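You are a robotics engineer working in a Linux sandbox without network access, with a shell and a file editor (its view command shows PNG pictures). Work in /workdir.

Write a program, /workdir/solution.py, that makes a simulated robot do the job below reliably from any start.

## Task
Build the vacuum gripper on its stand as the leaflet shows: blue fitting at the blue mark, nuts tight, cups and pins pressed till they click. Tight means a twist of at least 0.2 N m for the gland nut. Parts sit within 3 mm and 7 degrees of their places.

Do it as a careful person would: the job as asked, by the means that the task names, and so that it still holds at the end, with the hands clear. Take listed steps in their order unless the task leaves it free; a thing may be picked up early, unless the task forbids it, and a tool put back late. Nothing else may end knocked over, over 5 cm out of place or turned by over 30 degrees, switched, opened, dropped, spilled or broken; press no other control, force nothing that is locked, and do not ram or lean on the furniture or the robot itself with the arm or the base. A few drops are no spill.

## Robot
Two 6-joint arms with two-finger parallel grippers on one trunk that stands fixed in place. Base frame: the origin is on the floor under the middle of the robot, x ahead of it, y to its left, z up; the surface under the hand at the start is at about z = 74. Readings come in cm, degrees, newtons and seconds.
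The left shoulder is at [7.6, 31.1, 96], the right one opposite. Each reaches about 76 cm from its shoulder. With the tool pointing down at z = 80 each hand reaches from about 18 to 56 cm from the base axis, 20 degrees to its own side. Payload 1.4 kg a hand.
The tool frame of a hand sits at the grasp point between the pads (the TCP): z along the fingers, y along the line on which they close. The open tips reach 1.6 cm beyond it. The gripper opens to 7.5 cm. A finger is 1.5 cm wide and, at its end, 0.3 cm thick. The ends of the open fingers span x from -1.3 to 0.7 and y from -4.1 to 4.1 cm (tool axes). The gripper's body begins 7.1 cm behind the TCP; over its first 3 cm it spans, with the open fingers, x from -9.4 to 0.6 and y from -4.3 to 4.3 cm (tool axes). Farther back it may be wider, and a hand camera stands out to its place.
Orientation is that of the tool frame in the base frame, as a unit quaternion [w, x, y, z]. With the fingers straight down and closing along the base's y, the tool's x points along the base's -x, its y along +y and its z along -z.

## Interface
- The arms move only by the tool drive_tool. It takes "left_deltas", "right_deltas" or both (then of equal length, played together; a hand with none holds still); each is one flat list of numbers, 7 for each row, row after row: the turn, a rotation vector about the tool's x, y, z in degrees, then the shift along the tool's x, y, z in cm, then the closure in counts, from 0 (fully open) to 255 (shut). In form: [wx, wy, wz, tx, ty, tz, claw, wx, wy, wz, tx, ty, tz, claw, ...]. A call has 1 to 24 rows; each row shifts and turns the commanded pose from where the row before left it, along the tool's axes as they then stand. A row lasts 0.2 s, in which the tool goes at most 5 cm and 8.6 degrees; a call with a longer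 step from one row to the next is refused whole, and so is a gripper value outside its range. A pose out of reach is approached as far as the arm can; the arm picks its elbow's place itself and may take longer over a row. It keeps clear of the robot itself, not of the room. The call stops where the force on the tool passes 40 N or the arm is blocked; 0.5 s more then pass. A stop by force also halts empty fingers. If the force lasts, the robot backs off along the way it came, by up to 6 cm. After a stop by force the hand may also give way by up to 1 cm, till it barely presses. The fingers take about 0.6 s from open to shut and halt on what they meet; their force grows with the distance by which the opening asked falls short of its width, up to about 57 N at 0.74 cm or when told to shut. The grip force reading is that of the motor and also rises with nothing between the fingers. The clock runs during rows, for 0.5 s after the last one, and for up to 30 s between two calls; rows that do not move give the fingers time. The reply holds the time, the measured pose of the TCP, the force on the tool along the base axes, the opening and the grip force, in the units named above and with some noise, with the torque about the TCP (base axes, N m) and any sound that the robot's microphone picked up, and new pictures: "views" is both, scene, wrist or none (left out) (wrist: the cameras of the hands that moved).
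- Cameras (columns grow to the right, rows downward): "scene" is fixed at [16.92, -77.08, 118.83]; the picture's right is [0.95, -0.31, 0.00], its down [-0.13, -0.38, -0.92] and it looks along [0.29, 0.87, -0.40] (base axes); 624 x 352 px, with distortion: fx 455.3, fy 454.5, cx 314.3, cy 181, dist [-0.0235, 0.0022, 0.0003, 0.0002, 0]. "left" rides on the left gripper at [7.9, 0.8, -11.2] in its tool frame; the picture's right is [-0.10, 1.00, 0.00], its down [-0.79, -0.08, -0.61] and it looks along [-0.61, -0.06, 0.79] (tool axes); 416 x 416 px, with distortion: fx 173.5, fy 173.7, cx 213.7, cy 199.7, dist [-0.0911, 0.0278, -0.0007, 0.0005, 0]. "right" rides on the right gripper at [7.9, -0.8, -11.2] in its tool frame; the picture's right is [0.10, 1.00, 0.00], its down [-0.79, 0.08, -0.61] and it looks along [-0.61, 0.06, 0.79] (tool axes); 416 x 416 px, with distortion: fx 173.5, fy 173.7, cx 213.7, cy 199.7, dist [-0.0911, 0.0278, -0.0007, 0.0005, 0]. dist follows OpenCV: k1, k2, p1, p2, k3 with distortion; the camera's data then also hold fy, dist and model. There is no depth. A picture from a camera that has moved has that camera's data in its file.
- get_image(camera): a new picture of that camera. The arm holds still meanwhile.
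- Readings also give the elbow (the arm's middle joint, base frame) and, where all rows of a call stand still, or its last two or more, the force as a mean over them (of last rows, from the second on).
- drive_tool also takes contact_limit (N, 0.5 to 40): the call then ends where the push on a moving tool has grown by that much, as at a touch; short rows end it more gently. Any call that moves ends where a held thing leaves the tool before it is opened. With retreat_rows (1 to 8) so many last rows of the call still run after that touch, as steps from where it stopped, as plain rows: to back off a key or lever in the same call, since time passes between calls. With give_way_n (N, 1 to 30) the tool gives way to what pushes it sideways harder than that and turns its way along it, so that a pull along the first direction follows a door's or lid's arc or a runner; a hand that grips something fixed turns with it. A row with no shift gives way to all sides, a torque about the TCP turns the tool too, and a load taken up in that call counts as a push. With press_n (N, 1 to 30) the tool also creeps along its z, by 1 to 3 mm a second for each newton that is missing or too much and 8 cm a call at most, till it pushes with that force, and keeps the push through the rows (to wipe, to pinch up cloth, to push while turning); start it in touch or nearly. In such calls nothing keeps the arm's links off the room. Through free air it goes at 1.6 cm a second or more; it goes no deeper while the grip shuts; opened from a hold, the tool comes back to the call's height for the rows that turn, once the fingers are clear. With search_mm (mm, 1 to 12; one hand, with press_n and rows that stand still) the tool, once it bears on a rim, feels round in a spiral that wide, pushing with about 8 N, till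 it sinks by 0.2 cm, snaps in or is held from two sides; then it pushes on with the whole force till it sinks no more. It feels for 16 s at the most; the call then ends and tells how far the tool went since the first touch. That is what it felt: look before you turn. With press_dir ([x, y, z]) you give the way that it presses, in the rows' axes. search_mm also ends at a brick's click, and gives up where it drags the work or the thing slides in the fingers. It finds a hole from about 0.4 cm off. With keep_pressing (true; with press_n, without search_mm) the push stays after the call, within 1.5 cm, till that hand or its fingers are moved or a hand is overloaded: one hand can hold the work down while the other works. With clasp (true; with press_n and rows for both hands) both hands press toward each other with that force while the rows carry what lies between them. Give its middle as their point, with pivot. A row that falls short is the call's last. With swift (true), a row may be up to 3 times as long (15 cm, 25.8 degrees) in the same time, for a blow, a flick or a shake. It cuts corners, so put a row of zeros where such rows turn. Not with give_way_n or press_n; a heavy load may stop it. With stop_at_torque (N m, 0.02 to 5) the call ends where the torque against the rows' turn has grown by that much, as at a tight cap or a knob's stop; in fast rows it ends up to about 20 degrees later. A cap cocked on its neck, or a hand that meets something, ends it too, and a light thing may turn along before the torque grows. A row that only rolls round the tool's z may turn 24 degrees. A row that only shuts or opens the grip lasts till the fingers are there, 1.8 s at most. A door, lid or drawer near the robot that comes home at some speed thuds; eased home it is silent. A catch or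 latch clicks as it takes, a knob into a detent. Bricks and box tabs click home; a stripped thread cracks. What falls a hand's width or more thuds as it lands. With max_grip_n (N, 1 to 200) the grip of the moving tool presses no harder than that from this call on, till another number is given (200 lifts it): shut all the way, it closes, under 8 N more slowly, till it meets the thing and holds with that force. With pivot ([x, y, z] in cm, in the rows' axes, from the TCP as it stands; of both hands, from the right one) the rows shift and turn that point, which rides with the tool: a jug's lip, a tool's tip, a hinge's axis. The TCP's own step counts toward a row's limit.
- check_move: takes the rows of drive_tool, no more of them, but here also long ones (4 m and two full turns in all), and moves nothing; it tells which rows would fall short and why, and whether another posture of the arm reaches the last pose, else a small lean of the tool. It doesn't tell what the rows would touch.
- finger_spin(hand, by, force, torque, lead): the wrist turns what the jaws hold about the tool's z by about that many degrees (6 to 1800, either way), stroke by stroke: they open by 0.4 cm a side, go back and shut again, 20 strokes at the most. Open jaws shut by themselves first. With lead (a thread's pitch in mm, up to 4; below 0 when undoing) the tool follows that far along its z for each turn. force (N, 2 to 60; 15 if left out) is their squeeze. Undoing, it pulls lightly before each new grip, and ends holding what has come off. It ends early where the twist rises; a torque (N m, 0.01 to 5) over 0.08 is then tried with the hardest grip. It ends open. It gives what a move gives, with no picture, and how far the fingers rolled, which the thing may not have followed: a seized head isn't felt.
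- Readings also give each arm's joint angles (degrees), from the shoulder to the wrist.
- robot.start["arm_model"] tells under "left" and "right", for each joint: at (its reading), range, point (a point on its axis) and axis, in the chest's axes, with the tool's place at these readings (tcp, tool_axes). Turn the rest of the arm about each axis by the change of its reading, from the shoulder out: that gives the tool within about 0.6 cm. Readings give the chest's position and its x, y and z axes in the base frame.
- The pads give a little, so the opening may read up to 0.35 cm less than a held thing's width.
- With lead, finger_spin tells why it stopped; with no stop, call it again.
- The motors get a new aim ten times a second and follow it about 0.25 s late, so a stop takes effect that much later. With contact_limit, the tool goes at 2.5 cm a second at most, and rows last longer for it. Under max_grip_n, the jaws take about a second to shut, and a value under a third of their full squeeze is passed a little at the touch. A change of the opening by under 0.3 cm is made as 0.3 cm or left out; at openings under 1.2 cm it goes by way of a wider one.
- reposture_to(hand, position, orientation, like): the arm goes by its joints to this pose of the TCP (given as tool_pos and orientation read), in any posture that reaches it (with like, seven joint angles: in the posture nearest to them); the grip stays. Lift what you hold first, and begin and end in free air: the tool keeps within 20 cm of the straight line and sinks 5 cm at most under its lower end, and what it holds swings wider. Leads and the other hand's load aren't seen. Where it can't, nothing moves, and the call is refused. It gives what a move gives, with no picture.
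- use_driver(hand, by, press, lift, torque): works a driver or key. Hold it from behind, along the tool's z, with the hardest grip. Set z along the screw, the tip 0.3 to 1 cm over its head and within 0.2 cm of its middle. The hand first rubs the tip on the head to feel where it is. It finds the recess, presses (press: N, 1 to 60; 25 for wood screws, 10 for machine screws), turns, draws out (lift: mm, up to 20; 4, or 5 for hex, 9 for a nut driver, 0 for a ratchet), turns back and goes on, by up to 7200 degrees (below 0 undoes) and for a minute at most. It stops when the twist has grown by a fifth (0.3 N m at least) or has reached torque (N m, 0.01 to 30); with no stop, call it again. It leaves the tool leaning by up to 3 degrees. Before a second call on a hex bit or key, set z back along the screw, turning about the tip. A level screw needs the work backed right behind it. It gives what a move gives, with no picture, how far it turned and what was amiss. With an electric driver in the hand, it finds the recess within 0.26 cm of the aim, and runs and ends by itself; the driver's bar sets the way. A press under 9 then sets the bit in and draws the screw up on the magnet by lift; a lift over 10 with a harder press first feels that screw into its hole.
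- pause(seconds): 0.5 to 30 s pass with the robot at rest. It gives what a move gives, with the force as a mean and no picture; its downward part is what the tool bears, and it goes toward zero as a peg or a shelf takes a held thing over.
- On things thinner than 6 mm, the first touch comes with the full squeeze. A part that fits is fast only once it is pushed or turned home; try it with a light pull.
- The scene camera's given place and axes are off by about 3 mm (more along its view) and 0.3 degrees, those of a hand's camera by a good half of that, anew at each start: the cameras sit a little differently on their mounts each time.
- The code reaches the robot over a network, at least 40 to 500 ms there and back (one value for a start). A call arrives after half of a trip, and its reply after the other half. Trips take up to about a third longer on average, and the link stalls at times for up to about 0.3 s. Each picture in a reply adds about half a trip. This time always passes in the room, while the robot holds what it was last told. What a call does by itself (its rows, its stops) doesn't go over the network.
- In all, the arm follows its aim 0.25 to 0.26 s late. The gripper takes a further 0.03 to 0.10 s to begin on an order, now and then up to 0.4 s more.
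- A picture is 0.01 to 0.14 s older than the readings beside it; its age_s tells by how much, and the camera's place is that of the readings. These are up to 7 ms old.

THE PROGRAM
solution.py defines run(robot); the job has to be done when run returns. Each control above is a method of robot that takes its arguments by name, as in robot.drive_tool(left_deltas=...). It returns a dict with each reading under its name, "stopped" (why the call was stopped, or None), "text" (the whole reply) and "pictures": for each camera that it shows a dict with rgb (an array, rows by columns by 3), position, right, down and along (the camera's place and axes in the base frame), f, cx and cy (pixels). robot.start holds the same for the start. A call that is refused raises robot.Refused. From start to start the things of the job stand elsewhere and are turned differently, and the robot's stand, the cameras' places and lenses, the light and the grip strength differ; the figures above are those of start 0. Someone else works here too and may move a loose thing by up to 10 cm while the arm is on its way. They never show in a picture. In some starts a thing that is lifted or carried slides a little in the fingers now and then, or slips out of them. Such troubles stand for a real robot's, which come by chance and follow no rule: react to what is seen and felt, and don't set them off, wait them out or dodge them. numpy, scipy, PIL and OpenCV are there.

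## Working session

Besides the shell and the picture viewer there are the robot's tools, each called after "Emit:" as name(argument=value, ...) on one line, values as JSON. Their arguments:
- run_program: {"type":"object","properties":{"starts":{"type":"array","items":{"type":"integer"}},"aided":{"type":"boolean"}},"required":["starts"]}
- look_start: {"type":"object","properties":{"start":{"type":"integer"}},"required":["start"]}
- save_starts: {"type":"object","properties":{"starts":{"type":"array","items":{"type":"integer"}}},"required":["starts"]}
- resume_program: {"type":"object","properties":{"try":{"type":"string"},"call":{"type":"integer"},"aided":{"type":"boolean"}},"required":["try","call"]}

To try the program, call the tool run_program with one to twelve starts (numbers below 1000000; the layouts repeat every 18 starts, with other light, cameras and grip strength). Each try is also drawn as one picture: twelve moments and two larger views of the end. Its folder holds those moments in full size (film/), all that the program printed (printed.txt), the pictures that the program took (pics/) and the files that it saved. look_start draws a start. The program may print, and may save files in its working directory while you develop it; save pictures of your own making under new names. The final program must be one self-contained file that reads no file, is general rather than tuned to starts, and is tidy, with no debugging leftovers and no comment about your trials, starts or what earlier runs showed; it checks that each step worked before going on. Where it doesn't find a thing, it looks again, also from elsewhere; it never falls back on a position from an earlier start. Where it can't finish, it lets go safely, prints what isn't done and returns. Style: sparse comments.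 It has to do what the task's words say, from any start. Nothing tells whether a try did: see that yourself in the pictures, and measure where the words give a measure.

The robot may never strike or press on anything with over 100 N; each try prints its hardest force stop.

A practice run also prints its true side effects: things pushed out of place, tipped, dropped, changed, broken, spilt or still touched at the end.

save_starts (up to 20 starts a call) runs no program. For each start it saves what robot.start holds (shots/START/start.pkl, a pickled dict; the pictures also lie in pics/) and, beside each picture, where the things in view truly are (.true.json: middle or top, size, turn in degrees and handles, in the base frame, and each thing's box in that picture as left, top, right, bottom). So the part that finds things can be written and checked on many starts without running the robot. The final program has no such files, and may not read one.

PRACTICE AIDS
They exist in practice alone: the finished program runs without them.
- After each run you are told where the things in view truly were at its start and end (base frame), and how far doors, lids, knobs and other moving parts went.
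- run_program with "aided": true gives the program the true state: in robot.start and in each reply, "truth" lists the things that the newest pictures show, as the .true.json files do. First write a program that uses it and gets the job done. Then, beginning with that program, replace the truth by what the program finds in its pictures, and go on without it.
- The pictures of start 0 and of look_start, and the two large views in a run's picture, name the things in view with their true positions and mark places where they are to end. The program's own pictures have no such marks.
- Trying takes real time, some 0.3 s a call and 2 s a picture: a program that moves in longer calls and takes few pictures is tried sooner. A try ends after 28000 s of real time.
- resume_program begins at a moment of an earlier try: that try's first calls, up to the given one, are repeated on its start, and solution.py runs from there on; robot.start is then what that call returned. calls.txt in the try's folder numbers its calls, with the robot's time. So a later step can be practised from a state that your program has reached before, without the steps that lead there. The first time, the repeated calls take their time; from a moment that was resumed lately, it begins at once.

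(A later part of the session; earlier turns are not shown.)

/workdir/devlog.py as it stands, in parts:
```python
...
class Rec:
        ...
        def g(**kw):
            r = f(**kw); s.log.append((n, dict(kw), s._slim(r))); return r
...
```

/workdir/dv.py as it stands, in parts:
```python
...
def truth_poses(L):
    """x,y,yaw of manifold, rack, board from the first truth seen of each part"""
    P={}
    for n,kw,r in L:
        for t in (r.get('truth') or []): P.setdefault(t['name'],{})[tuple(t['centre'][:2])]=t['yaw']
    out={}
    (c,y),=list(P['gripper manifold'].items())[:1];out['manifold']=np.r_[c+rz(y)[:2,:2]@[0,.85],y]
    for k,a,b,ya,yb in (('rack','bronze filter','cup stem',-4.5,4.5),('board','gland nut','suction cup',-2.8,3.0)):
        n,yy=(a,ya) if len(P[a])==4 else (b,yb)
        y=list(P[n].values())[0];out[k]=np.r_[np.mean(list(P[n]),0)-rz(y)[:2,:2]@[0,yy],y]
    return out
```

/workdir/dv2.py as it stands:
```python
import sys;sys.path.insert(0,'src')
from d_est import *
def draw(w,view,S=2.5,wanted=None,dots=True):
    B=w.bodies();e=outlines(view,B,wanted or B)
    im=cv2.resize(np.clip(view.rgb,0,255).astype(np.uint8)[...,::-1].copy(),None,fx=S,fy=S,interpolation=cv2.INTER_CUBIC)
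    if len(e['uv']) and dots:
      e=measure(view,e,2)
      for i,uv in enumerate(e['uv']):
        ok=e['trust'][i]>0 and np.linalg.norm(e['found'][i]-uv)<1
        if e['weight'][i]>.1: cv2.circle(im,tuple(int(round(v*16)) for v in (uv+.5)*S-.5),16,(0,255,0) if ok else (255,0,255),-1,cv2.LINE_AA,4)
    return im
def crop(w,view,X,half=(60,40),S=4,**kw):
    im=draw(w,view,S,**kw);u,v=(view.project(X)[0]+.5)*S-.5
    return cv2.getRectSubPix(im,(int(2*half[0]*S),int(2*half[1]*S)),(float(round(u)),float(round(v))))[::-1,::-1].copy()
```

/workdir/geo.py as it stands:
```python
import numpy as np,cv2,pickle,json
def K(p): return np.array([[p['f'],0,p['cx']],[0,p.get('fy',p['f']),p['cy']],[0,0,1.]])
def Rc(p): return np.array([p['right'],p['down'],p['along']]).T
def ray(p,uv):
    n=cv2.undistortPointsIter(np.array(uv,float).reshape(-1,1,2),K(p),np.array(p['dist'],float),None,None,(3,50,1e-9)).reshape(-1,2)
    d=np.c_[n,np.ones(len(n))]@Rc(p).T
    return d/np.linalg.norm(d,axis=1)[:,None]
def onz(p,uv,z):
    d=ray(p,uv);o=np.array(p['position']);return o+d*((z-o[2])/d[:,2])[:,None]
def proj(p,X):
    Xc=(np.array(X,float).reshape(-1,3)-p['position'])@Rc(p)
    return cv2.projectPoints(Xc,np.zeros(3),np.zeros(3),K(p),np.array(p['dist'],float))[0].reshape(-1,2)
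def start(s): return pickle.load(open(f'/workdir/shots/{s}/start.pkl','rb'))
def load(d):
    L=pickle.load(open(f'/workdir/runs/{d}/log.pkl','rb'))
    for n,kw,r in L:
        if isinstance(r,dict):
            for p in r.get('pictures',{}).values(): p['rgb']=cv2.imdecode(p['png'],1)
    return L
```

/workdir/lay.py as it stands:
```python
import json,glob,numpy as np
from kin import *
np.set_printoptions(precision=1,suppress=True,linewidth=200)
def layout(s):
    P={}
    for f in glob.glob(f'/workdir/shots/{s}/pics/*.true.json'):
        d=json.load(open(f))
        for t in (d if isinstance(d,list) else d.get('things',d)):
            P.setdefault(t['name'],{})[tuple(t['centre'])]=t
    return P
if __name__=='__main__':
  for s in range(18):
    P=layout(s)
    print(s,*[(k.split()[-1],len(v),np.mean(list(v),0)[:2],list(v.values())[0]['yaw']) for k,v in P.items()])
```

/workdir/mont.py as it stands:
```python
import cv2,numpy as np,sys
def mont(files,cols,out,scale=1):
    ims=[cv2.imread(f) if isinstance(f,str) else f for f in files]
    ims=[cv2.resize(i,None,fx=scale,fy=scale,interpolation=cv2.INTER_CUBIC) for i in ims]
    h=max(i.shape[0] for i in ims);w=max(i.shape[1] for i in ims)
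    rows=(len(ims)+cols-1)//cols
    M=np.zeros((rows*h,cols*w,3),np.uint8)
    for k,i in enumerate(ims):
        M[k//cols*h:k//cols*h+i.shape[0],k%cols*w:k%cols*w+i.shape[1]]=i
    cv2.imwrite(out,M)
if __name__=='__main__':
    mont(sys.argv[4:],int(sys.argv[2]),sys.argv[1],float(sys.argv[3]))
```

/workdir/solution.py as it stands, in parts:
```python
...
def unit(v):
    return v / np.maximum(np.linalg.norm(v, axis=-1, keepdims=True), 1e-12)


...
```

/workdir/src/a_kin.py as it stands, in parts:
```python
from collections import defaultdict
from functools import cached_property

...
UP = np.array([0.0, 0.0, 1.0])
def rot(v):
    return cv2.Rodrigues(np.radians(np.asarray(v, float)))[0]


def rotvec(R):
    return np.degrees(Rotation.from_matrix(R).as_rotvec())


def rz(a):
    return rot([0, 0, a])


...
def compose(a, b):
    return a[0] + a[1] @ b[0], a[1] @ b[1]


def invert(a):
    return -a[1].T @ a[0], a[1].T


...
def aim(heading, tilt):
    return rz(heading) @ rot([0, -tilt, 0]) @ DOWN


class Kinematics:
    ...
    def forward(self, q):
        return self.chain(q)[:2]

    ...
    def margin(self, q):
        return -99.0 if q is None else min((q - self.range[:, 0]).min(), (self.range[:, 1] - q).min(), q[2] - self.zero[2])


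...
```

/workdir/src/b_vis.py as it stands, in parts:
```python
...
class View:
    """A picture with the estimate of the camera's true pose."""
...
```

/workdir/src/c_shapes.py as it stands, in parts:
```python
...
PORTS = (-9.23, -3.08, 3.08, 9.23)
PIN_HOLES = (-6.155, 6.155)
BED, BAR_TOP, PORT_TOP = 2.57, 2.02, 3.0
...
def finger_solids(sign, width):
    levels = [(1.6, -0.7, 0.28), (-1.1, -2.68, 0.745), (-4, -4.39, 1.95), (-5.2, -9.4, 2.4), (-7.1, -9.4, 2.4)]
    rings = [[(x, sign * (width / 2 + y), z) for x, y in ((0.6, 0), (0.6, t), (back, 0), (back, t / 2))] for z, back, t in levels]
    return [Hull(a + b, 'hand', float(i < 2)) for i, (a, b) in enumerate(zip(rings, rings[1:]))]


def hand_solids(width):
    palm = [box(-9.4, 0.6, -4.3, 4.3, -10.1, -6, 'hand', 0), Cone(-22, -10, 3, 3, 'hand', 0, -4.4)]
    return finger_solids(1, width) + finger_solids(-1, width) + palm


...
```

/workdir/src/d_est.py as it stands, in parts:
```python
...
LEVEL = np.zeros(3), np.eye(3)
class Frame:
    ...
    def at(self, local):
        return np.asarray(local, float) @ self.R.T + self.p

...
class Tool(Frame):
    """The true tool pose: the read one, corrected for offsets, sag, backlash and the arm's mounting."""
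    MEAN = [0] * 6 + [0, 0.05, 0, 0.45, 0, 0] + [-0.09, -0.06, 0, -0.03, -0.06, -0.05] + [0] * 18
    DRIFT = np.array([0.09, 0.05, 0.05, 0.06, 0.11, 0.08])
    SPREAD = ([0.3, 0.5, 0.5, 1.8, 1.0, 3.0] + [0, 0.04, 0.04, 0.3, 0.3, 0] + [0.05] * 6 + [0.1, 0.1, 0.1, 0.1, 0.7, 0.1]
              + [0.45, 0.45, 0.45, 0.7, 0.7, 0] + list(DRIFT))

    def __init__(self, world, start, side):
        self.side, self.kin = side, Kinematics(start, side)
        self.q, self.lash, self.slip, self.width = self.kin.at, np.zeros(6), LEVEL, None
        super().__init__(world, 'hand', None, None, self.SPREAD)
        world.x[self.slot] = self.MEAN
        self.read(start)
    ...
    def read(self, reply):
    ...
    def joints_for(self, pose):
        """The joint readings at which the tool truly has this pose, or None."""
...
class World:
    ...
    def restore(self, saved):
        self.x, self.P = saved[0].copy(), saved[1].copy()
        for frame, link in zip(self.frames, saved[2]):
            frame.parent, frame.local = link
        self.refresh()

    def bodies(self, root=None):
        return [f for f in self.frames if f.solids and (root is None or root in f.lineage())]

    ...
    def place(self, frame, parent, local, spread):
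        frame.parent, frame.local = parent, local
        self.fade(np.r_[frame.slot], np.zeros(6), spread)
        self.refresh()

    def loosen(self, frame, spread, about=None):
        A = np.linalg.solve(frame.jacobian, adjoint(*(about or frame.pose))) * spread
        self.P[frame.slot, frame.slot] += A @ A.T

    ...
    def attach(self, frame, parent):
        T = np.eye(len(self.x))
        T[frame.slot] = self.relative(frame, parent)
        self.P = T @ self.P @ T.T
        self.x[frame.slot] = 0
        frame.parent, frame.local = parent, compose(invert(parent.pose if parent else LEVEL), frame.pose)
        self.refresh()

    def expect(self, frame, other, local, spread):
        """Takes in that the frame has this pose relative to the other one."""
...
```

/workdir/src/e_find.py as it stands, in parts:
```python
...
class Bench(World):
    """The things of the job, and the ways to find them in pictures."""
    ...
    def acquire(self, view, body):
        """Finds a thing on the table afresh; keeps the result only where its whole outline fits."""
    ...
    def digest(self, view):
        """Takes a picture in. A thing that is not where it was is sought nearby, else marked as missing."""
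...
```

View /workdir/v/a.png

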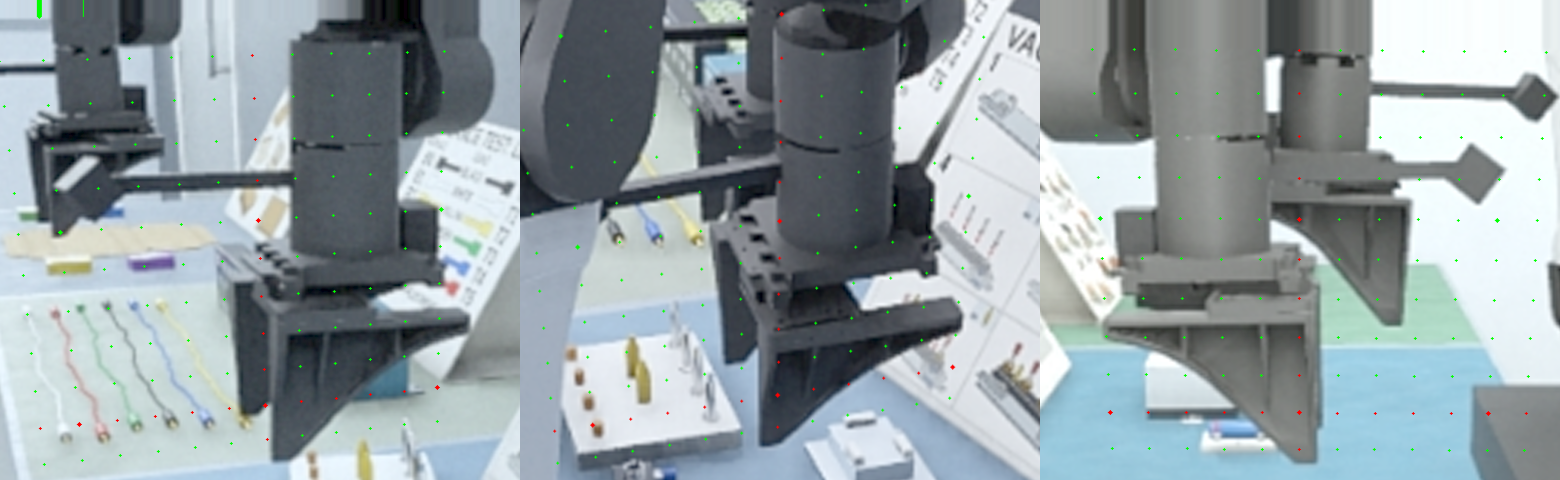

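```bash
cd /workdir && export OMP_NUM_THREADS=1 && sed -i 's/SPREAD = (\[0.3, 0.5, 0.5, 1.8, 1.0, 3.0\]/SPREAD = ([0.3, 0.5, 0.5, 2.5, 1.0, 4.0]/' src/d_est.py && cat > src/f_arm.py <<'E'
from e_find import *


class Unfinished(Exception):
    pass


def raised(pose, height):
    return pose[0] + UP * height, pose[1]


class Arm:
    """Moves one hand. All poses are true ones, as the bench estimates them."""

    def __init__(self, robot, bench, side):
        self.robot, self.bench, self.side = robot, bench, side
        self.tool, self.kin = bench.tools[side], bench.tools[side].kin
        self.sign = 1 if side == 'left' else -1
        self.claw, self.reply, self.view, self.heard = 0.0, robot.start, None, ''

    @property
    def push(self):
        return self.reply.get(self.side + '_mean force', self.reply[self.side + '_ft_force'])[2]

    def drive(self, path, hold=0, look=False, **options):
        """Plays the steps between the poses of the path; tells why it stopped, if it did."""
        rows = [np.r_[rotvec(a[1].T @ b[1]), a[1].T @ (b[0] - a[0]), self.claw] for a, b in zip(path, path[1:])]
        rows += [np.r_[np.zeros(6), self.claw]] * hold
        for i in range(0, len(rows), 24):
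            if look and i + 24 >= len(rows):
                options['views'] = 'wrist'
            self.reply = self.robot.drive_tool(**{self.side + '_deltas': np.ravel(rows[i:i + 24]).tolist()}, **options)
            self.heard += self.reply['text']
            self.bench.read(self.reply)
            if self.reply['stopped']:
                break
        if look:
            self.look(self.reply.get('pictures'))
        return self.reply['stopped']

    def look(self, pictures=None):
        pictures = pictures or self.robot.get_image(camera=self.side)['pictures']
        self.view = View(pictures[self.side], self.bench.cameras[self.side])
        self.bench.digest(self.view)

    def reading_for(self, pose):
        q = self.tool.joints_for(pose)
        if q is None:
            return compose(pose, compose(invert(self.tool.pose), self.tool.reading))
        return compose(self.kin.forward(q), self.tool.slip)

    def move(self, pose, speed=2.0, **options):
        (p, R), goal = self.tool.reading, self.reading_for(pose)
        way, turn = goal[0] - p, rotvec(R.T @ goal[1])
        n = int(max(np.linalg.norm(way) / speed, np.linalg.norm(turn) / 6)) + 1
        return self.drive([(p + way * s, R @ rot(turn * s)) for s in np.linspace(0, 1, n + 1)], **options)

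    def lift(self, height, speed=1.5, **options):
        while height > 1 and self.kin.margin(self.tool.joints_for(raised(self.tool.pose, height))) < 1:
            height -= 0.5
        return self.move(raised(self.tool.pose, height), speed, **options)

    def travel(self, pose, ceiling=86.0, bend=None, **options):
        """Rises, swings across by the joints and comes down on the pose."""
        if self.tool.p[2] < ceiling - 0.5:
            self.lift(ceiling - self.tool.p[2])
        heights = np.linspace(max(ceiling - pose[0][2], 0), 0, 12)
        joints = [self.tool.joints_for(raised(pose, h)) for h in heights]
        goal = max(joints, key=lambda q: min(self.kin.margin(q), 4))
        if goal is None:
            raise Unfinished('a place is out of reach')
        ends = self.tool.reading, compose(self.kin.forward(goal), self.tool.slip)
        for n in range(1, 99):
            path = [ends[0]]
            for s in np.arange(1, n) / n:
                p, R = self.kin.forward(self.tool.q + (goal - self.tool.q) * s)
                p[2] = max(p[2], min(ends[0][0][2], ends[1][0][2]))
                path.append(bend(p, R) if bend else (p, R))
            path.append(ends[1])
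            if all(np.linalg.norm(b[0] - a[0]) < 3.5 and np.linalg.norm(rotvec(a[1].T @ b[1])) < 8 for a, b in zip(path, path[1:])):
                break
        self.drive(path)
        return self.move(pose, 1.2, hold=1, **options)

    def grip(self, width, **options):
        self.claw = float(np.clip(255 * (1 - width / 7.5), 0, 255))
        self.drive([], hold=2, **options)

    def steer(self, frame, goal, tolerance=0.04, point=(0, 0, 0), tries=6):
        """Brings a point of the hand, or of what it holds, to the goal, which is asked anew after each picture."""
        fresh = True
        for _ in range(tries):
            error = goal() - frame.at(point)
            if np.linalg.norm(error * [1, 1, 0.4]) < tolerance:
                if fresh:
                    break
                self.look()
                fresh = True
            else:
                self.move((self.tool.p + error, self.tool.R), 0.5, hold=1)
                fresh = fresh and np.linalg.norm(error) < 0.25
E
cat > src/g_plan.py <<'E'
from f_arm import *

PAD = np.array([-0.1, 0.0, 1.25])
GRIPS = {'filter': (0.5, 0.91, 2.0), 'stem': (2.0, 0.84, 2.2), 'nut': (0.35, 2.6, 3.5), 'cup': (0.45, 1.5, 2.6), 'pin': (2.8, 1.15, 1.7)}


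@cache
def surface(solid):
    if isinstance(solid, Cone):
        s, a = np.meshgrid(np.linspace(0, 1, int(solid.length / 0.4) + 2), np.radians(np.arange(0, 360, 30)))
        r = solid.r0 + (solid.r1 - solid.r0) * s
        return solid.foot + np.stack([r * np.cos(a), r * np.sin(a), s * solid.length], -1).reshape(-1, 3)
    low, high = solid.points.min(0), solid.points.max(0)
    axes = [np.linspace(a, b, int((b - a) / 0.7) + 2) for a, b in zip(low[:2], high[:2])]
    return np.stack(np.meshgrid(*axes, high[2]), -1).reshape(-1, 3)


@cache
def hand_hulls(width):
    bulk = [box(-10, 1.4, -4.8, 4.8, -20, -5.6, 'hand'), box(-10, -4, -width / 2 - 2, width / 2 + 2, -6, -3.6, 'hand'),
            box(0, 10.9, -2.6, 2.6, -14.5, -9.8, 'hand')]
    return finger_solids(1, width)[:3] + finger_solids(-1, width)[:3] + bulk


def pinch(kind, foot, heading, tilt):
    """The tool pose that holds an upright part whose foot is at this point."""
    R = aim(heading, tilt)
    lowest = min((R @ (np.array([x, 0, 1.6]) - PAD))[2] for x in (0.6, -0.7))
    return foot + UP * (GRIPS[kind][0] - lowest) - R @ PAD, R


class Site:
    """The surroundings of one place of work, for judging hand poses there."""

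    def __init__(self, bench, centre, without=()):
        points = np.vstack([b.at(surface(s)) for b in bench.bodies() if b.kind != 'hand' and b not in without for s in b.solids])
        self.points = points[np.linalg.norm(points[:, :2] - centre[:2], axis=1) < 20]
        self.back = max(bench.stand.p[0] + 9, centre[0] + 4.5)

    def clearance(self, pose, width):
        hulls = hand_hulls(width)
        x, y, z = (np.vstack([h.points for h in hulls]) @ pose[1].T + pose[0]).T
        local = (self.points[self.points[:, 2] > z.min() - 0.15] - pose[0]) @ pose[1]
        gaps = [(local @ h.planes[:, :3].T + h.planes[:, 3]).max(1).min(initial=9) for h in hulls]
        leaflet = (self.back + 0.42 * (z - TABLE) - x).min()
        trunk = np.maximum(x - 17.8, z - 86).min()
        return min(*gaps, leaflet, trunk, 5 * (z.min() - TABLE))

    def cost(self, arm, pose, width, rise):
        """How awkward the pose is for this arm, with room to rise from it; infinite where it won't do."""
        cost = 0.0
        for height in (rise, 0):
            q = arm.tool.joints_for(raised(pose, height))
            if arm.kin.margin(q) < 2:
                return np.inf
            cost += 4 / arm.kin.margin(q) + (25 / (q[2] - arm.kin.zero[2])) ** 2 + (q[5] / 130) ** 2
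        gap = self.clearance(pose, width)
        return cost + 8 * max(0.6 - gap, 0) ** 2 + 50 * max(0.1 - gap, 0) if gap > -0.3 else np.inf


def best_heading(site, arm, kind, foot, tilt, rise):
    return min((site.cost(arm, pinch(kind, foot, h, tilt), GRIPS[kind][2], rise) + (h / 90) ** 2, h) for h in range(-130, 131, 10))


def plan_part(bench, arms, part, seat):
    """The arm, tilt and two headings with which a part is best taken and set in."""
    sites = [(Site(bench, p, [part]), p) for p in (part.p, seat)]
    options = []
    for arm in arms:
        for tilt in range(0, 51, 5):
            (take, first), (put, second) = (best_heading(site, arm, part.kind, p, tilt, 6) for site, p in sites)
            options.append((take + put + ((tilt - 12) / 14) ** 2, arm, tilt, first, second))
    cost, *plan = min(options, key=lambda o: o[0])
    if cost == np.inf:
        raise Unfinished(f'a {part.kind} is out of reach')
    return plan


def bar_grasp(pose, along, heading, tilt, lean=0):
    R = rot([lean, 0, 0]) @ aim(heading, tilt)
    return compose(pose, (np.array([along, 0, 0.75 + abs(tilt) / 100 + abs(lean) / 30]) - R @ PAD, R))


def plan_manifold(bench, arms, goal):
    """The next carry of the manifold: to the goal, or to a free place from which another grasp gets it there."""
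    bar = bench.manifold
    grasps = list(product(arms, (0, -2, 2, -4, 4), (0, 180), (-25, -15, 0, 12, 25, 35)))

    def judge(pose, grasps, leans):
        site, costs = Site(bench, pose[0], [bar]), {}
        site.back = max(site.back, pose[0][0] + 6)
        for arm, *grasp in grasps:
            options = []
            for lean in leans:
                if not options or min(options)[0] > abs(lean) / 2 + 2:
                    options.append((site.cost(arm, bar_grasp(pose, *grasp, lean), 4.4, 4) + abs(lean) / 2, lean))
            if min(options)[0] < np.inf:
                costs[(arm, *grasp)] = min(options)[0] + (grasp[0] / 4) ** 2 + ((grasp[2] - 8) / 25) ** 2, min(options)[1]
        return costs

    def cheapest(costs):
        ranked = sorted(costs, key=costs.get)
        return [g for arm, heading in product(arms, (0, 180)) for g in [g for g in ranked if g[::2] == (arm, heading)][:3]]

    take, put = judge(bar.pose, grasps, (0, -5, 5, -10, 10, -15, 15)), judge(goal, grasps, (0, -3, 3, -6, 6, -9, 9))
    options = [(take[g][0] + put[g][0], g, goal, put[g][1]) for g in take if g in put]
    if min([o[0] for o in options], default=99) > 13:
        others = np.vstack([b.at(surface(s)) for b in bench.large[:3] for s in b.solids])
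        places = []
        for x, y, yaw in product(range(26, 50, 3), range(-24, 31, 4), range(0, 360, 15)):
            pose = np.array([x, y, TABLE]), rz(yaw)
            extent = 11.2 * abs(pose[1][0, 0]) + 2
            gap = (np.abs((others - pose[0]) @ pose[1] + [0, 0.8, 0])[:, :2] - [11.2, 2.4]).max(1).min()
            if gap > 1.2 and 20.5 + extent < x < bench.stand.p[0] + 6 - extent:
                places.append((abs(x - 34) / 10 + abs(y) / 20 + 1 / gap, yaw, pose))
        for yaw in range(0, 360, 15):
            for cost, _, pose in sorted((p for p in places if p[1] == yaw), key=lambda p: p[0])[:8:2]:
                down = judge(pose, cheapest(take), (0,))
                onward = [c[0] + put[g][0] for g, c in judge(pose, cheapest(put) if down else [], (0,)).items()]
                options += [(take[g][0] + c[0] + min(onward) + cost + 2, g, pose, 0) for g, c in down.items() if onward]
    if not options:
        raise Unfinished('the manifold is out of reach')
    _, grasp, pose, lean = min(options, key=lambda o: o[0])
    return grasp[0], grasp[1:], take[grasp][1], pose, lean
E
sed -i 's/^from functools import cached_property/from functools import cache, cached_property\nfrom itertools import product/' src/a_kin.py
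cat > t_plan.py <<'E'
import sys,time;sys.path.insert(0,'src')
from g_plan import *
import geo
from lay import layout
np.set_printoptions(precision=1,suppress=True,linewidth=200)
ST={0:(46.8,2.5),1:(41.9,2.5),2:(41.8,7.5),3:(46.8,-2.5),4:(41.8,7.5),5:(41.8,2.5),7:(41.8,-2.5),9:(46.8,7.5),10:(51.8,2.5),11:(46.8,-2.5),12:(46.8,-2.5),14:(56.8,7.5),15:(51.8,12.5),16:(51.8,12.5),17:(41.8,-7.5)}
class Rb:pass
def make(s):
    P=layout(s);rb=Rb();rb.start=geo.start(s);w=Bench(rb.start);A=[Arm(rb,w,k) for k in w.tools]
    def put(b,n,yy):
        y=list(P[n].values())[0]['yaw'];w.place(b,None,(np.r_[np.mean(list(P[n]),0)[:2],74]-rz(y)@[0,yy,0],rz(y)),[0]*6)
    put(w.manifold,'gripper manifold',-.85);put(w.rack,'cup stem',4.5);put(w.board,'gland nut',-2.8);w.place(w.stand,None,(np.r_[ST[s],74],rz(-90)),[0]*6)
    return w,A
if __name__=='__main__':
  for s in map(int,sys.argv[1:]):
    w,A=make(s);goal=raised(w.stand.pose,BED);t=time.time();o=[s]
    for i in range(3):
        try: a,g,l,pose,l2=plan_manifold(w,A,goal)
        except Unfinished as e: o.append(e);break
        o+=[a.side[0],g,l,l2];w.place(w.manifold,None,pose,[0]*6)
        if pose is goal: break
        o+=['via',pose[0][:2],round(rotvec(pose[1])[2])]
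    o.append('%.1fs |'%(time.time()-t));t=time.time();w.place(w.manifold,None,goal,[0]*6)
    for kind,z,xs in (('filter',2.5,PORTS),('stem',1.9,PORTS),('nut',2.2,PORTS),('cup',6.2,PORTS),('pin',.82,PIN_HOLES)):
        o.append(kind)
        for i,(part,x) in enumerate(zip([p for p in w.parts if p.kind==kind],xs)):
            if i in (0,len(xs)-1):
              try: a,*pl=plan_part(w,A,part,w.manifold.at([x,0,z]));o.append(a.side[0]+'%d/%d/%d'%tuple(pl))
              except Unfinished as e: o.append('FAIL')
              if kind=='pin': o.append('%.2f'%Site(w,w.manifold.p,[part]).clearance(pinch(kind,w.manifold.at([x,0,z]),pl[2],pl[0]),1.7))
            w.place(part,w.manifold,(np.array([x,0,z if kind!='filter' else .7]),np.eye(3)),[0]*6)
    print(*o,'%.1fs'%((time.time()-t)/10),flush=True)
E
time (python t_plan.py 0 1 2 3 4 5 7 9 > o1.txt & python t_plan.py 10 11 12 14 15 16 17 > o2.txt; wait; cat o1.txt o2.txt)
```

```text
0 l (-2, 180, -15) 0 0 0.4s | filter l15/0/-10 l25/0/-40 stem l15/0/-10 l25/-10/-30 nut r30/10/40 r15/0/20 cup r35/10/40 r15/0/20 pin l20/0/0 0.33 l25/0/0 0.44 1.1s
1 l (-4, 180, -15) 0 0 0.7s | filter l5/10/-10 l20/0/-20 stem l15/10/-10 l20/0/-30 nut l0/-20/-10 r0/10/10 cup l15/-60/-10 r10/40/20 pin l20/0/0 0.33 l20/0/0 0.33 1.0s
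2 r (0, 180, 25) 0 0 0.5s | filter l5/0/-10 l5/0/10 stem l10/0/-10 l15/-50/-20 nut l15/-50/-10 r15/50/20 cup l20/-30/-10 r15/0/20 pin l10/0/0 0.14 l20/-70/0 0.33 1.4s
3 l (0, 0, 25) 0 0 0.7s | filter l15/0/-20 r30/50/10 stem l15/0/-20 l30/-10/-40 nut r25/0/30 r15/0/10 cup r25/0/40 r20/0/10 pin l20/0/0 0.33 l30/-10/-10 0.32 0.9s
4 l (4, 0, -15) 0 0 0.7s | filter l5/10/-10 l5/-10/10 stem l10/10/-10 l15/-40/-20 nut l25/-40/-10 r15/0/20 cup l30/-40/-10 r15/0/20 pin l10/0/0 0.14 l10/0/0 0.14 1.0s
5 r (2, 180, 12) 0 0 0.9s | filter l15/10/-10 l20/-50/-20 stem l15/10/-10 l20/0/-30 nut r25/10/40 r15/0/20 cup r25/10/40 r15/0/20 pin l20/0/0 0.33 l20/0/0 0.33 1.2s
7 r (4, 0, -15) 0 0 0.6s | filter l5/0/-10 r25/70/10 stem l5/10/-10 l25/0/-40 nut r30/70/30 r15/0/10 cup r20/10/30 r20/0/10 pin l10/0/0 0.14 l25/-60/0 0.44 1.2s
9 l (0, 0, 12) 0 0 0.6s | filter l15/10/-10 l15/60/-20 stem l15/10/-10 l20/0/-30 nut l15/-60/-10 r15/0/20 cup l15/-30/-10 r20/0/20 pin l20/10/0 0.33 l20/0/0 0.33 1.1s
10 l (0, 0, 35) 5 0 0.4s | filter l15/-40/-10 r25/40/20 stem l15/0/-10 l30/-10/-40 nut l20/-30/-10 r20/0/20 cup l20/-30/-10 r20/0/20 pin l20/0/0 0.33 l30/-10/0 0.54 1.0s
11 l (0, 0, 25) 0 0 0.5s | filter l15/0/-20 l30/-10/-40 stem l20/0/-20 l30/-10/-40 nut l25/-50/-20 r15/0/10 cup r25/10/40 r15/0/10 pin l20/0/0 0.33 l30/-10/-10 0.32 1.1s
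12 r (4, 0, 0) 0 0 0.6s | filter l15/0/-20 l30/-10/-40 stem l15/0/-20 l30/-10/-40 nut r25/10/30 r15/0/10 cup r25/0/40 r15/-10/10 pin l20/0/0 0.33 l30/0/-10 0.32 1.1s
14 l (-2, 180, -15) 0 0 0.5s | filter l20/10/-10 l35/0/-20 stem l20/10/-10 l35/0/-30 nut l25/-30/-10 r30/0/20 cup l30/-40/-10 r30/0/30 pin l25/10/0 0.44 l35/0/0 0.65 0.7s
15 l (0, 0, 0) -10 0 0.4s | filter l15/10/-10 l20/0/-20 stem l15/10/-10 l20/0/-20 nut l15/-30/-10 r25/10/30 cup l15/-20/-10 r30/10/30 pin l20/10/0 0.33 l25/10/0 0.44 1.0s
16 l (0, 0, 12) 0 0 0.5s | filter l15/10/-10 l20/0/-20 stem l20/10/-10 l20/0/-20 nut l15/-30/-10 r25/10/30 cup l20/-30/-10 r30/10/30 pin l20/10/0 0.33 l25/10/0 0.44 1.0s
17 r (0, 0, -15) 0 0 1.0s | filter l15/0/-20 r20/40/10 stem l15/0/-20 l30/-10/-50 nut r15/0/20 r10/-40/10 cup r15/0/20 r15/-10/10 pin l20/-10/0 0.33 r35/40/0 0.65 1.3s
real	1m34.533s
user	2m49.729s
sys	0m0.130s
```

```bash
cd /workdir && export OMP_NUM_THREADS=1 && cat > src/h_job.py <<'E'
from g_plan import *

LOOKOUTS = [(33, 28, -10, 15), (33, 8, -25, 15), (43, 12, -10, 15), (22, 12, -10, 0), (22, 30, 0, 0), (43, 32, 0, 15),
            (48, 14, 10, 25), (50, 30, -20, 25)]
ENTRY = {'filter': PORT_TOP, 'stem': PORT_TOP, 'nut': 7.2, 'cup': 7.2, 'pin': BAR_TOP}


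class Job:
    def __init__(self, robot):
        self.bench = Bench(robot.start)
        self.arms = [Arm(robot, self.bench, side) for side in self.bench.tools]
        self.bar, self.fitted, self.out = self.bench.manifold, {}, set(self.arms)

    def use(self, arm):
        for other in self.arms:
            if other in self.out - {arm}:
                other.travel((np.array([26, 42 * other.sign, 98]), aim(10 * other.sign, 10)))
        self.out = {arm}
        return arm

    def scout(self, arm, x, y, heading, tilt):
        self.use(arm).travel((np.array([x, y * arm.sign, 100]), aim(heading * arm.sign, tilt)), look=True)
        for body in self.bench.large:
            if body in self.bench.missing:
                self.bench.acquire(arm.view, body)

    def survey(self):
        for arm in self.arms:
            for lookout in LOOKOUTS[:3]:
                self.scout(arm, *lookout)
        for arm, lookout in product(self.arms[::-1], LOOKOUTS[3:]):
            if self.bench.missing:
                self.scout(arm, *lookout)
        if self.bench.missing:
            raise Unfinished('cannot find the ' + ', '.join(b.kind for b in self.bench.missing))

    def hold(self, arm, body):
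        """Books the body as held: it lies flat against the pads, midway between them."""
        self.bench.attach(body, arm.tool)
        p, R = body.local
        axis = R[:, 2]
        grasped = p + axis * ((PAD - p) @ axis)
        if body is self.bar:
            grasped = PAD - R[:, 1] * ((PAD - p) @ R[:, 1])
            turn = rot(np.degrees(np.cross(R[:, 1], [0, np.sign(R[1, 1]), 0])))
        else:
            turn = rot(np.degrees(np.cross(axis, unit(axis * [1, 0, 1]))))
        self.bench.place(body, arm.tool, (grasped * [1, 0, 1] + turn @ (p - grasped), turn @ R), [0] * 6)
        self.bench.loosen(body, [0.05, 0.02, 0.05, 0.7, 2.5, 0.7], compose(arm.tool.pose, (PAD, np.eye(3))))

    def mount(self):
        bar, bench = self.bar, self.bench
        arm, grasp, lean, _, last_lean = plan_manifold(bench, self.arms, raised(bench.stand.pose, BED))
        self.use(arm).grip(5.0)
        arm.travel(raised(bar_grasp(bar.pose, *grasp, lean), 4), look=True)
        arm.move(bar_grasp(bar.pose, *grasp, lean), 1.0, hold=1, look=True)
        arm.steer(arm.tool, lambda: bar_grasp(bar.pose, *grasp, lean)[0], 0.1)
        arm.grip(0)
        self.hold(arm, bar)
        arm.lift(4, look=True)
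        bed = lambda h: compose(bench.stand.pose, (UP * (BED + h), rot([last_lean, 0, 0])))
        carry = lambda h: compose(bed(h), compose(invert(bar.pose), arm.tool.pose))
        arm.travel(carry(3), look=True)
        arm.move(carry(1.2), 0.7, hold=1, look=True)
        arm.steer(bar, lambda: bed(1.2)[0])
        arm.move((arm.tool.p - UP * 1.5, arm.tool.R), 0.2, contact_limit=7, look=True)
        bench.attach(bar, bench.stand)
        bench.loosen(bar, [0.1, 0.1, 0.1, 2, 1, 1])
        arm.grip(5.0)
        arm.lift(4, look=True)
        bench.expect(bar, bench.stand, raised(LEVEL, BED), [0.1, 0.1, 0.03, 0.3, 0.1, 0.5])
        self.fitted['manifold', 0] = bar

    def pick(self, arm, part, heading, tilt):
        pose = lambda: pinch(part.kind, part.p, heading, tilt)
        self.use(arm).grip(GRIPS[part.kind][2] + 0.6)
        arm.travel(raised(pose(), 4), look=True)
        arm.move(pose(), 1.0, hold=1, look=True)
        arm.steer(arm.tool, lambda: pose()[0], 0.07)
        arm.grip(0)
        self.bench.loosen(part.parent, [0.03, 0.03, 0, 0, 0, 0.2])
        self.hold(arm, part)
        arm.look()
        arm.lift(4, 0.7, look=True)

    def fit(self, kind, x):
        bar, bench = self.bar, self.bench
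        part = next(p for p in bench.parts if p.kind == kind and p.parent is not bar)
        seat = lambda h: bar.at([x, 0, ENTRY[kind] + h])
        arm, tilt, first, second = plan_part(bench, self.arms, part, seat({'filter': -.5, 'nut': -5}.get(kind, -1.1)))
        self.pick(arm, part, first, tilt)
        arm.travel(pinch(kind, seat(2), second, tilt), look=True)
        carry = lambda h: compose(compose((seat(h), rot(np.degrees(np.cross(part.R[:, 2], bar.R[:, 2])))), (-part.p, np.eye(3))), arm.tool.pose)
        arm.move(carry(0.4), 0.4, hold=1, look=True)
        arm.steer(part, lambda: seat(0.35))
        for i in range({'filter': 1, 'nut': 6}.get(kind, 2)):
            if arm.move(raised(arm.tool.pose, -.8 if kind == 'filter' else -1), 0.15, contact_limit=6, look=True):
                break
        down = (arm.tool.reading[1].T @ -UP).tolist()
        if kind in ('cup', 'pin'):
            for i in range(6):
                arm.move(raised(arm.tool.pose, -.15), 0.15, hold=2, look=True)
                if arm.push > 28: break
        if kind == 'nut':
            for i in range(24):
                p, R = arm.tool.pose
                c = seat(0)
                spin = lambda a, b, dz=0: [arm.reading_for((c + rz(s) @ (p - c) + UP * dz * (s - a) / (b - a), rz(s) @ R)) for s in np.linspace(a, b, 16)]
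                if arm.drive(spin(0, -80 if i else -40, -.03), stop_at_torque=0.4, look=i < 2):
                    break
                bench.attach(part, bar)
                bench.loosen(part, [0.02, 0.02, 0.05, 1, 1, 0])
                arm.grip(3.5)
                p, R = arm.tool.pose
                arm.drive(spin(0, 80), hold=1, look=True)
                arm.move(pinch(kind, part.p, second + 40, tilt), hold=1)
                arm.grip(0)
                bench.attach(part, arm.tool)
        bench.attach(part, bar)
        bench.loosen(part, [0.05, 0.05, 0.1, 2, 2, 0])
        if kind == 'filter':
            bench.place(part, bar, (np.array([x, 0, .7]), np.eye(3)), [0] * 6)
        bench.loosen(bar, [0.03, 0.03, 0, 0, 0, 0.2])
        arm.grip(GRIPS[kind][2], look=True)
        arm.lift(5, 1.0, look=True)
        self.fitted[kind, x] = part

    def run(self):
        if not self.fitted:
            self.survey()
            self.mount()
        for kind in ('filter', 'stem', 'nut', 'cup', 'pin'):
            for x in PIN_HOLES[1:] if kind == 'pin' else PORTS[2:]:
                if (kind, x) not in self.fitted:
                    self.fit(kind, x)
        self.use(None)


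def run(robot):
    Job(robot).run()
E
cat > dev.py <<'E'


import pickle as _pk, traceback as _tb, time as _tm, base64 as _b64, zlib as _zl, re as _re
np.set_printoptions(precision=2, suppress=True, linewidth=250)
def _f(v, n=2): return '[' + ' '.join(('%.*f' % (n, x)).replace('0.', '.', 1) if abs(x) < 1 else '%.*f' % (n, x) for x in np.ravel(v)) + ']'
class Rec:
    def __init__(s, robot):
        s._r = robot; s.start = robot.start; s.Refused = robot.Refused; s.log = [('start', {}, s._slim(robot.start))]
        s.out = open('o.txt', 'w'); s.snaps = []; s.checks = {}; s.base = 0
    def _slim(s, r):
        d = dict(r)
        d['pictures'] = {k: {**{a: b for a, b in p.items() if a != 'rgb'}, 'png': cv2.imencode('.png', p['rgb'])[1]} for k, p in (r.get('pictures') or {}).items()}
        return d
    def say(s, *a): print(*a, file=s.out, flush=True)
    def n(s): return len(s.log) - 1 + s.base
    def __getattr__(s, n):
        f = getattr(s._r, n)
        def g(**kw):
            r = f(**kw); s.log.append((n, dict(kw), s._slim(r))); return r
        return g
def _rel(b):
    w = b.world; ref = w.stand if b is w.manifold else w.manifold
    p, R = compose(invert(ref.pose), b.pose)
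    return b.kind + _f(p) + (_f(rotvec(R), 1) if b is w.manifold else _f(np.degrees(R[:2, 2]), 1))
_run = run
def run(robot):
    rec = Rec(robot); t0 = _tm.time(); jobs = []; focus = []
    read0, digest0, init0 = Bench.read, Bench.digest, Job.__init__
    def read(w, r):
        read0(w, r)
        kw = rec.log[-1][1]; side = 'left' if 'left_deltas' in kw else 'right'; t = w.tools[side]
        held = [b for b in w.bodies() if b.parent is t]
        if held: focus[:] = held
        rows = np.reshape(kw.get(side + '_deltas', []), (-1, 7))
        extra = {k: v for k, v in r.items() if not k.startswith(('left', 'right', 'chest', 'clock', 'text', 'stopped', 'pict', 'truth', 'arm_model'))}
        rec.say(rec.n(), side[0], '%dr' % len(rows), *['%s=%s' % (k[:7], v) for k, v in kw.items() if not k.endswith(('deltas', 'dir', 'views'))], *([_rel(b) for b in held] or [_f(t.p)]),
                'F' + _f(r.get(side + '_mean force', r[side + '_ft_force']), 0), 'T%.2f' % r[side + '_wrist_torque'][2], 'w%.2f/%d' % (t.width, r[side + '_grasp_force']), (r['stopped'] or '')[:110], extra or '')
    def snap(w, v):
        rec.snaps.append((rec.n(), len(rec.log) - 1, v.camera.parent.side, [f.pose for f in w.frames], [t.width for t in w.tools.values()]))
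    def digest(w, v, *a, **k):
        t = v.camera.parent; p0 = t.p - w.stand.p; o = digest0(w, v, *a, **k); snap(w, v)
        rec.say('    look', _f(t.p - w.stand.p - p0), *['%s%d/%d' % (b.kind[0], 100 * v.fits[b][0], v.fits[b][1]) for b in w.large if v.fits[b][1] > 15], *[_rel(b) + '%d/%d' % (100 * v.fits[b][0], v.fits[b][1]) for b in focus], *['!' + b.kind for b in w.missing])
        return o
    def init(j, *a):
        init0(j, *a); jobs.append(j)
        if CHECK:
            c = _pk.loads(_zl.decompress(_b64.b64decode(CHECK))); w = j.bench; F = w.frames; rec.base = c['n']
            w.restore((c['x'], c['P'], [(None if i is None else F[i], l) for i, l in c['links']])); w.missing = {F[i] for i in c['missing']}
            j.fitted = {k: F[i] for k, i in c['fitted'].items()}; j.out = {a for a in j.arms if a.side in c['out']}
            for a, cl in zip(j.arms, c['claws']): a.claw = cl
    def traced(name, f):
        def g(j, *a, **k):
            w = j.bench; F = w.frames
            if name in CHECKPOINTS:
                rec.checks[rec.n()] = dict(n=rec.n(), x=w.x.copy(), P=w.P.copy(), links=[(F.index(f.parent) if f.parent else None, f.local) for f in F], missing=[F.index(b) for b in w.missing],
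                                           fitted={k: F.index(v) for k, v in j.fitted.items()}, out=[a.side for a in j.out if a], claws=[a.claw for a in j.arms])
            rec.say('>>', name, *[getattr(x, 'side', None) or getattr(x, 'kind', None) or (x if isinstance(x, (str, int, float)) else '.') for x in a], '@%d' % rec.n(), '%ds' % (_tm.time() - t0))
            try: return f(j, *a, **k)
            except Exception as e:
                if not hasattr(e, 'said'): e.said = 1; rec.say('!!', name, type(e).__name__, e, '@%d' % rec.n())
                raise
        return g
    old = dict(vars(Job))
    Bench.read, Bench.digest, Job.__init__ = read, digest, init
    for name, f in old.items():
        if callable(f) and name not in QUIET: setattr(Job, name, traced(name, f))
    try: _run(rec)
    except Exception: print(_tb.format_exc()[-1500:]); rec.say(_tb.format_exc())
    finally:
        Bench.read, Bench.digest = read0, digest0
        for name, f in old.items():
            if callable(f): setattr(Job, name, f)
        rec.say('END', '%ds' % (_tm.time() - t0), *[_rel(b) for b in jobs[0].fitted.values()]); rec.out.close()
        _pk.dump(rec.log, open('log.pkl', 'wb')); _pk.dump((rec.snaps, rec.checks), open('snaps.pkl', 'wb'))
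QUIET = ('__init__', 'use', 'hold', 'run')
CHECKPOINTS = ('fit', 'mount', 'tighten')
E
cat > build.py <<'E'
import sys,glob,re,pickle,zlib,base64
parts=[re.sub(r'^from [a-z]_\w+ import \*\n+','',open(f).read()).rstrip() for f in sorted(glob.glob('/workdir/src/[a-z]_*.py'))]
s='\n\n\n'.join(parts)+'\n'
if 'final' not in sys.argv:
    c=''
    if len(sys.argv)>2: c=base64.b64encode(zlib.compress(pickle.dumps(pickle.load(open(f'/workdir/runs/{sys.argv[1]}/snaps.pkl','rb'))[1][int(sys.argv[2])]))).decode()
    s+=open('/workdir/dev.py').read()+'CHECK = %r\n'%c
open('/workdir/solution.py','w').write(s);compile(s,'solution.py','exec');print(s.count('\n'),'lines')
E
cat > show.py <<'E'
"""show.py run focus half scale n...   focus: tip | kind:index | full ; n<0 → no dots"""
import sys;sys.path.insert(0,'src')
from g_plan import *
from dv2 import *
import geo,pickle
from mont import mont
d=sys.argv[1];L=pickle.load(open(f'runs/{d}/log.pkl','rb'));SN=pickle.load(open(f'runs/{d}/snaps.pkl','rb'))[0]
w=Bench(geo.start(0))
def view(n):
    s=min(SN[::-1],key=lambda s:abs(s[0]-abs(n)));_,i,side,poses,widths=s
    for f,(p,R) in zip(w.frames,poses): f.p,f.R=p,R
    for t,x in zip(w.tools.values(),widths): t.solids=hand_solids(x);t.width=x
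    p=L[i][2]['pictures'][side];p['rgb']=cv2.imdecode(p['png'],1);v=View(p,w.cameras[side]);v.n=s[0];return v
if __name__=='__main__':
  ims=[];half=int(sys.argv[3]);S=float(sys.argv[4])
  for n in map(int,sys.argv[5:]):
    v=view(n)
    if sys.argv[2]=='full': im=draw(w,v,S,dots=n>0)[:int(270*S)][::-1,::-1].copy()
    else: im=crop(w,v,v.camera.parent.at([0,0,1.6]) - UP*float(sys.argv[2][3:] or 0) if sys.argv[2][:3]=='tip' else w.manifold.at([float(sys.argv[2]),0,4]),(half,half),S,dots=n>0)
    cv2.putText(im,str(v.n),(4,16),0,.55,(0,255,255),2);ims.append(im)
  mont(ims,min(len(ims),max(1,1650//ims[0].shape[1])),'v/a.png')
E
python build.py
```

```text
1195 lines
```

Emit:
run_program(starts=[5], aided=true)

```text
start 5: the program ran to its end; ended at 1029 s after 471 calls; force stops 0; side effects: gr nut on the floor; picture: runs/007_start5/film.png
truly, at the start (base frame, cm): gripper manifold middle [25.1, 4.5, 75.5], turned -60.0 degrees; bronze filter middle [34.2, 40.3, 76.4], turned -109.0 degrees; cup stem middle [42.7, 37.4, 77.3], turned -109.0 degrees; bronze filter middle [32.9, 36.5, 76.4], turned -109.0 degrees; cup stem middle [41.4, 33.6, 77.3], turned -109.0 degrees; bronze filter middle [31.6, 32.7, 76.4], turned -109.0 degrees; cup stem middle [40.1, 29.8, 77.3], turned -109.0 degrees; bronze filter middle [30.3, 28.9, 76.4], turned -109.0 degrees; cup stem middle [38.8, 26.0, 77.3], turned -109.0 degrees; gland nut middle [36.7, -18.3, 75.5], turned -76.0 degrees; suction cup middle [42.4, -16.9, 75.8], turned -76.0 degrees; gland nut middle [37.9, -22.9, 75.5], turned -76.0 degrees; suction cup middle [43.5, -21.6, 75.8], turned -76.0 degrees; gland nut middle [39.0, -27.6, 75.5], turned -76.0 degrees; suction cup middle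 [44.6, -26.2, 75.8], turned -76.0 degrees; gland nut middle [40.1, -32.3, 75.5], turned -76.0 degrees
truly, at the end (base frame, cm): gripper manifold middle [40.9, 2.5, 78.1], turned -90.0 degrees; bronze filter middle [59.0, -10.9, 74.5], turned -62.0 degrees; cup stem middle [41.7, -0.6, 81.1], turned 160.0 degrees; bronze filter middle [52.2, -4.8, 74.5], turned 104.0 degrees; cup stem middle [41.7, -6.8, 81.1], turned -150.0 degrees; cup stem middle [40.1, 29.8, 77.3], turned -109.0 degrees; cup stem middle [38.8, 26.0, 77.3], turned -109.0 degrees; gland nut middle [-11.0, 331.4, 1.3], turned 88.0 degrees; suction cup middle [49.2, -0.1, 74.7], turned 105.0 degrees; gland nut middle [41.7, -6.8, 80.1], turned -155.0 degrees; suction cup middle [60.0, -10.7, 75.8], turned 108.0 degrees; gland nut middle [39.0, -27.3, 75.5], turned -79.0 degrees; suction cup middle [43.8, -26.3, 75.5], turned -79.0 degrees; gland nut middle [40.0, -32.0, 75.5], turned -79.0 degrees; suction cup middle [44.6, -31.1, 75.5], turned -81.0 degrees; centring pin middle [37.1, 35.0, 77.1], turned -109.0 degrees
Traceback (most recent call last):
  File "solution.py", line 1185, in run
    try: _run(rec)
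         ~~~~^^^^^
  File "solution.py", line 1118, in run
    Job(robot).run()
    ~~~~~~~~~~~~~~^^
  File "solution.py", line 1113, in run
    self.fit(kind, x)
    ~~~~~~~~^^^^^^^^^
  File "solution.py", line 1176, in g
    try: return f(j, *a, **k)
                ~^^^^^^^^^^^^
  File "solution.py", line 1068, in fit
    arm, tilt, first, second = plan_part(bench, self.arms, part, seat({'filter': -.5, 'nut': -5}.get(kind, -1.1)))
                               ~~~~~~~~~^^^^^^^^^^^^^^^^^^^^^^^^^^^^^^^^^^^^^^^^^^^^^^^^^^^^^^^^^^^^^^^^^^^^^^^^^^
  File "solution.py", line 929, in plan_part
    raise Unfinished(f'a {part.kind} is out of reach')
<run_path>.Unfinished: a pin is out of reach
```

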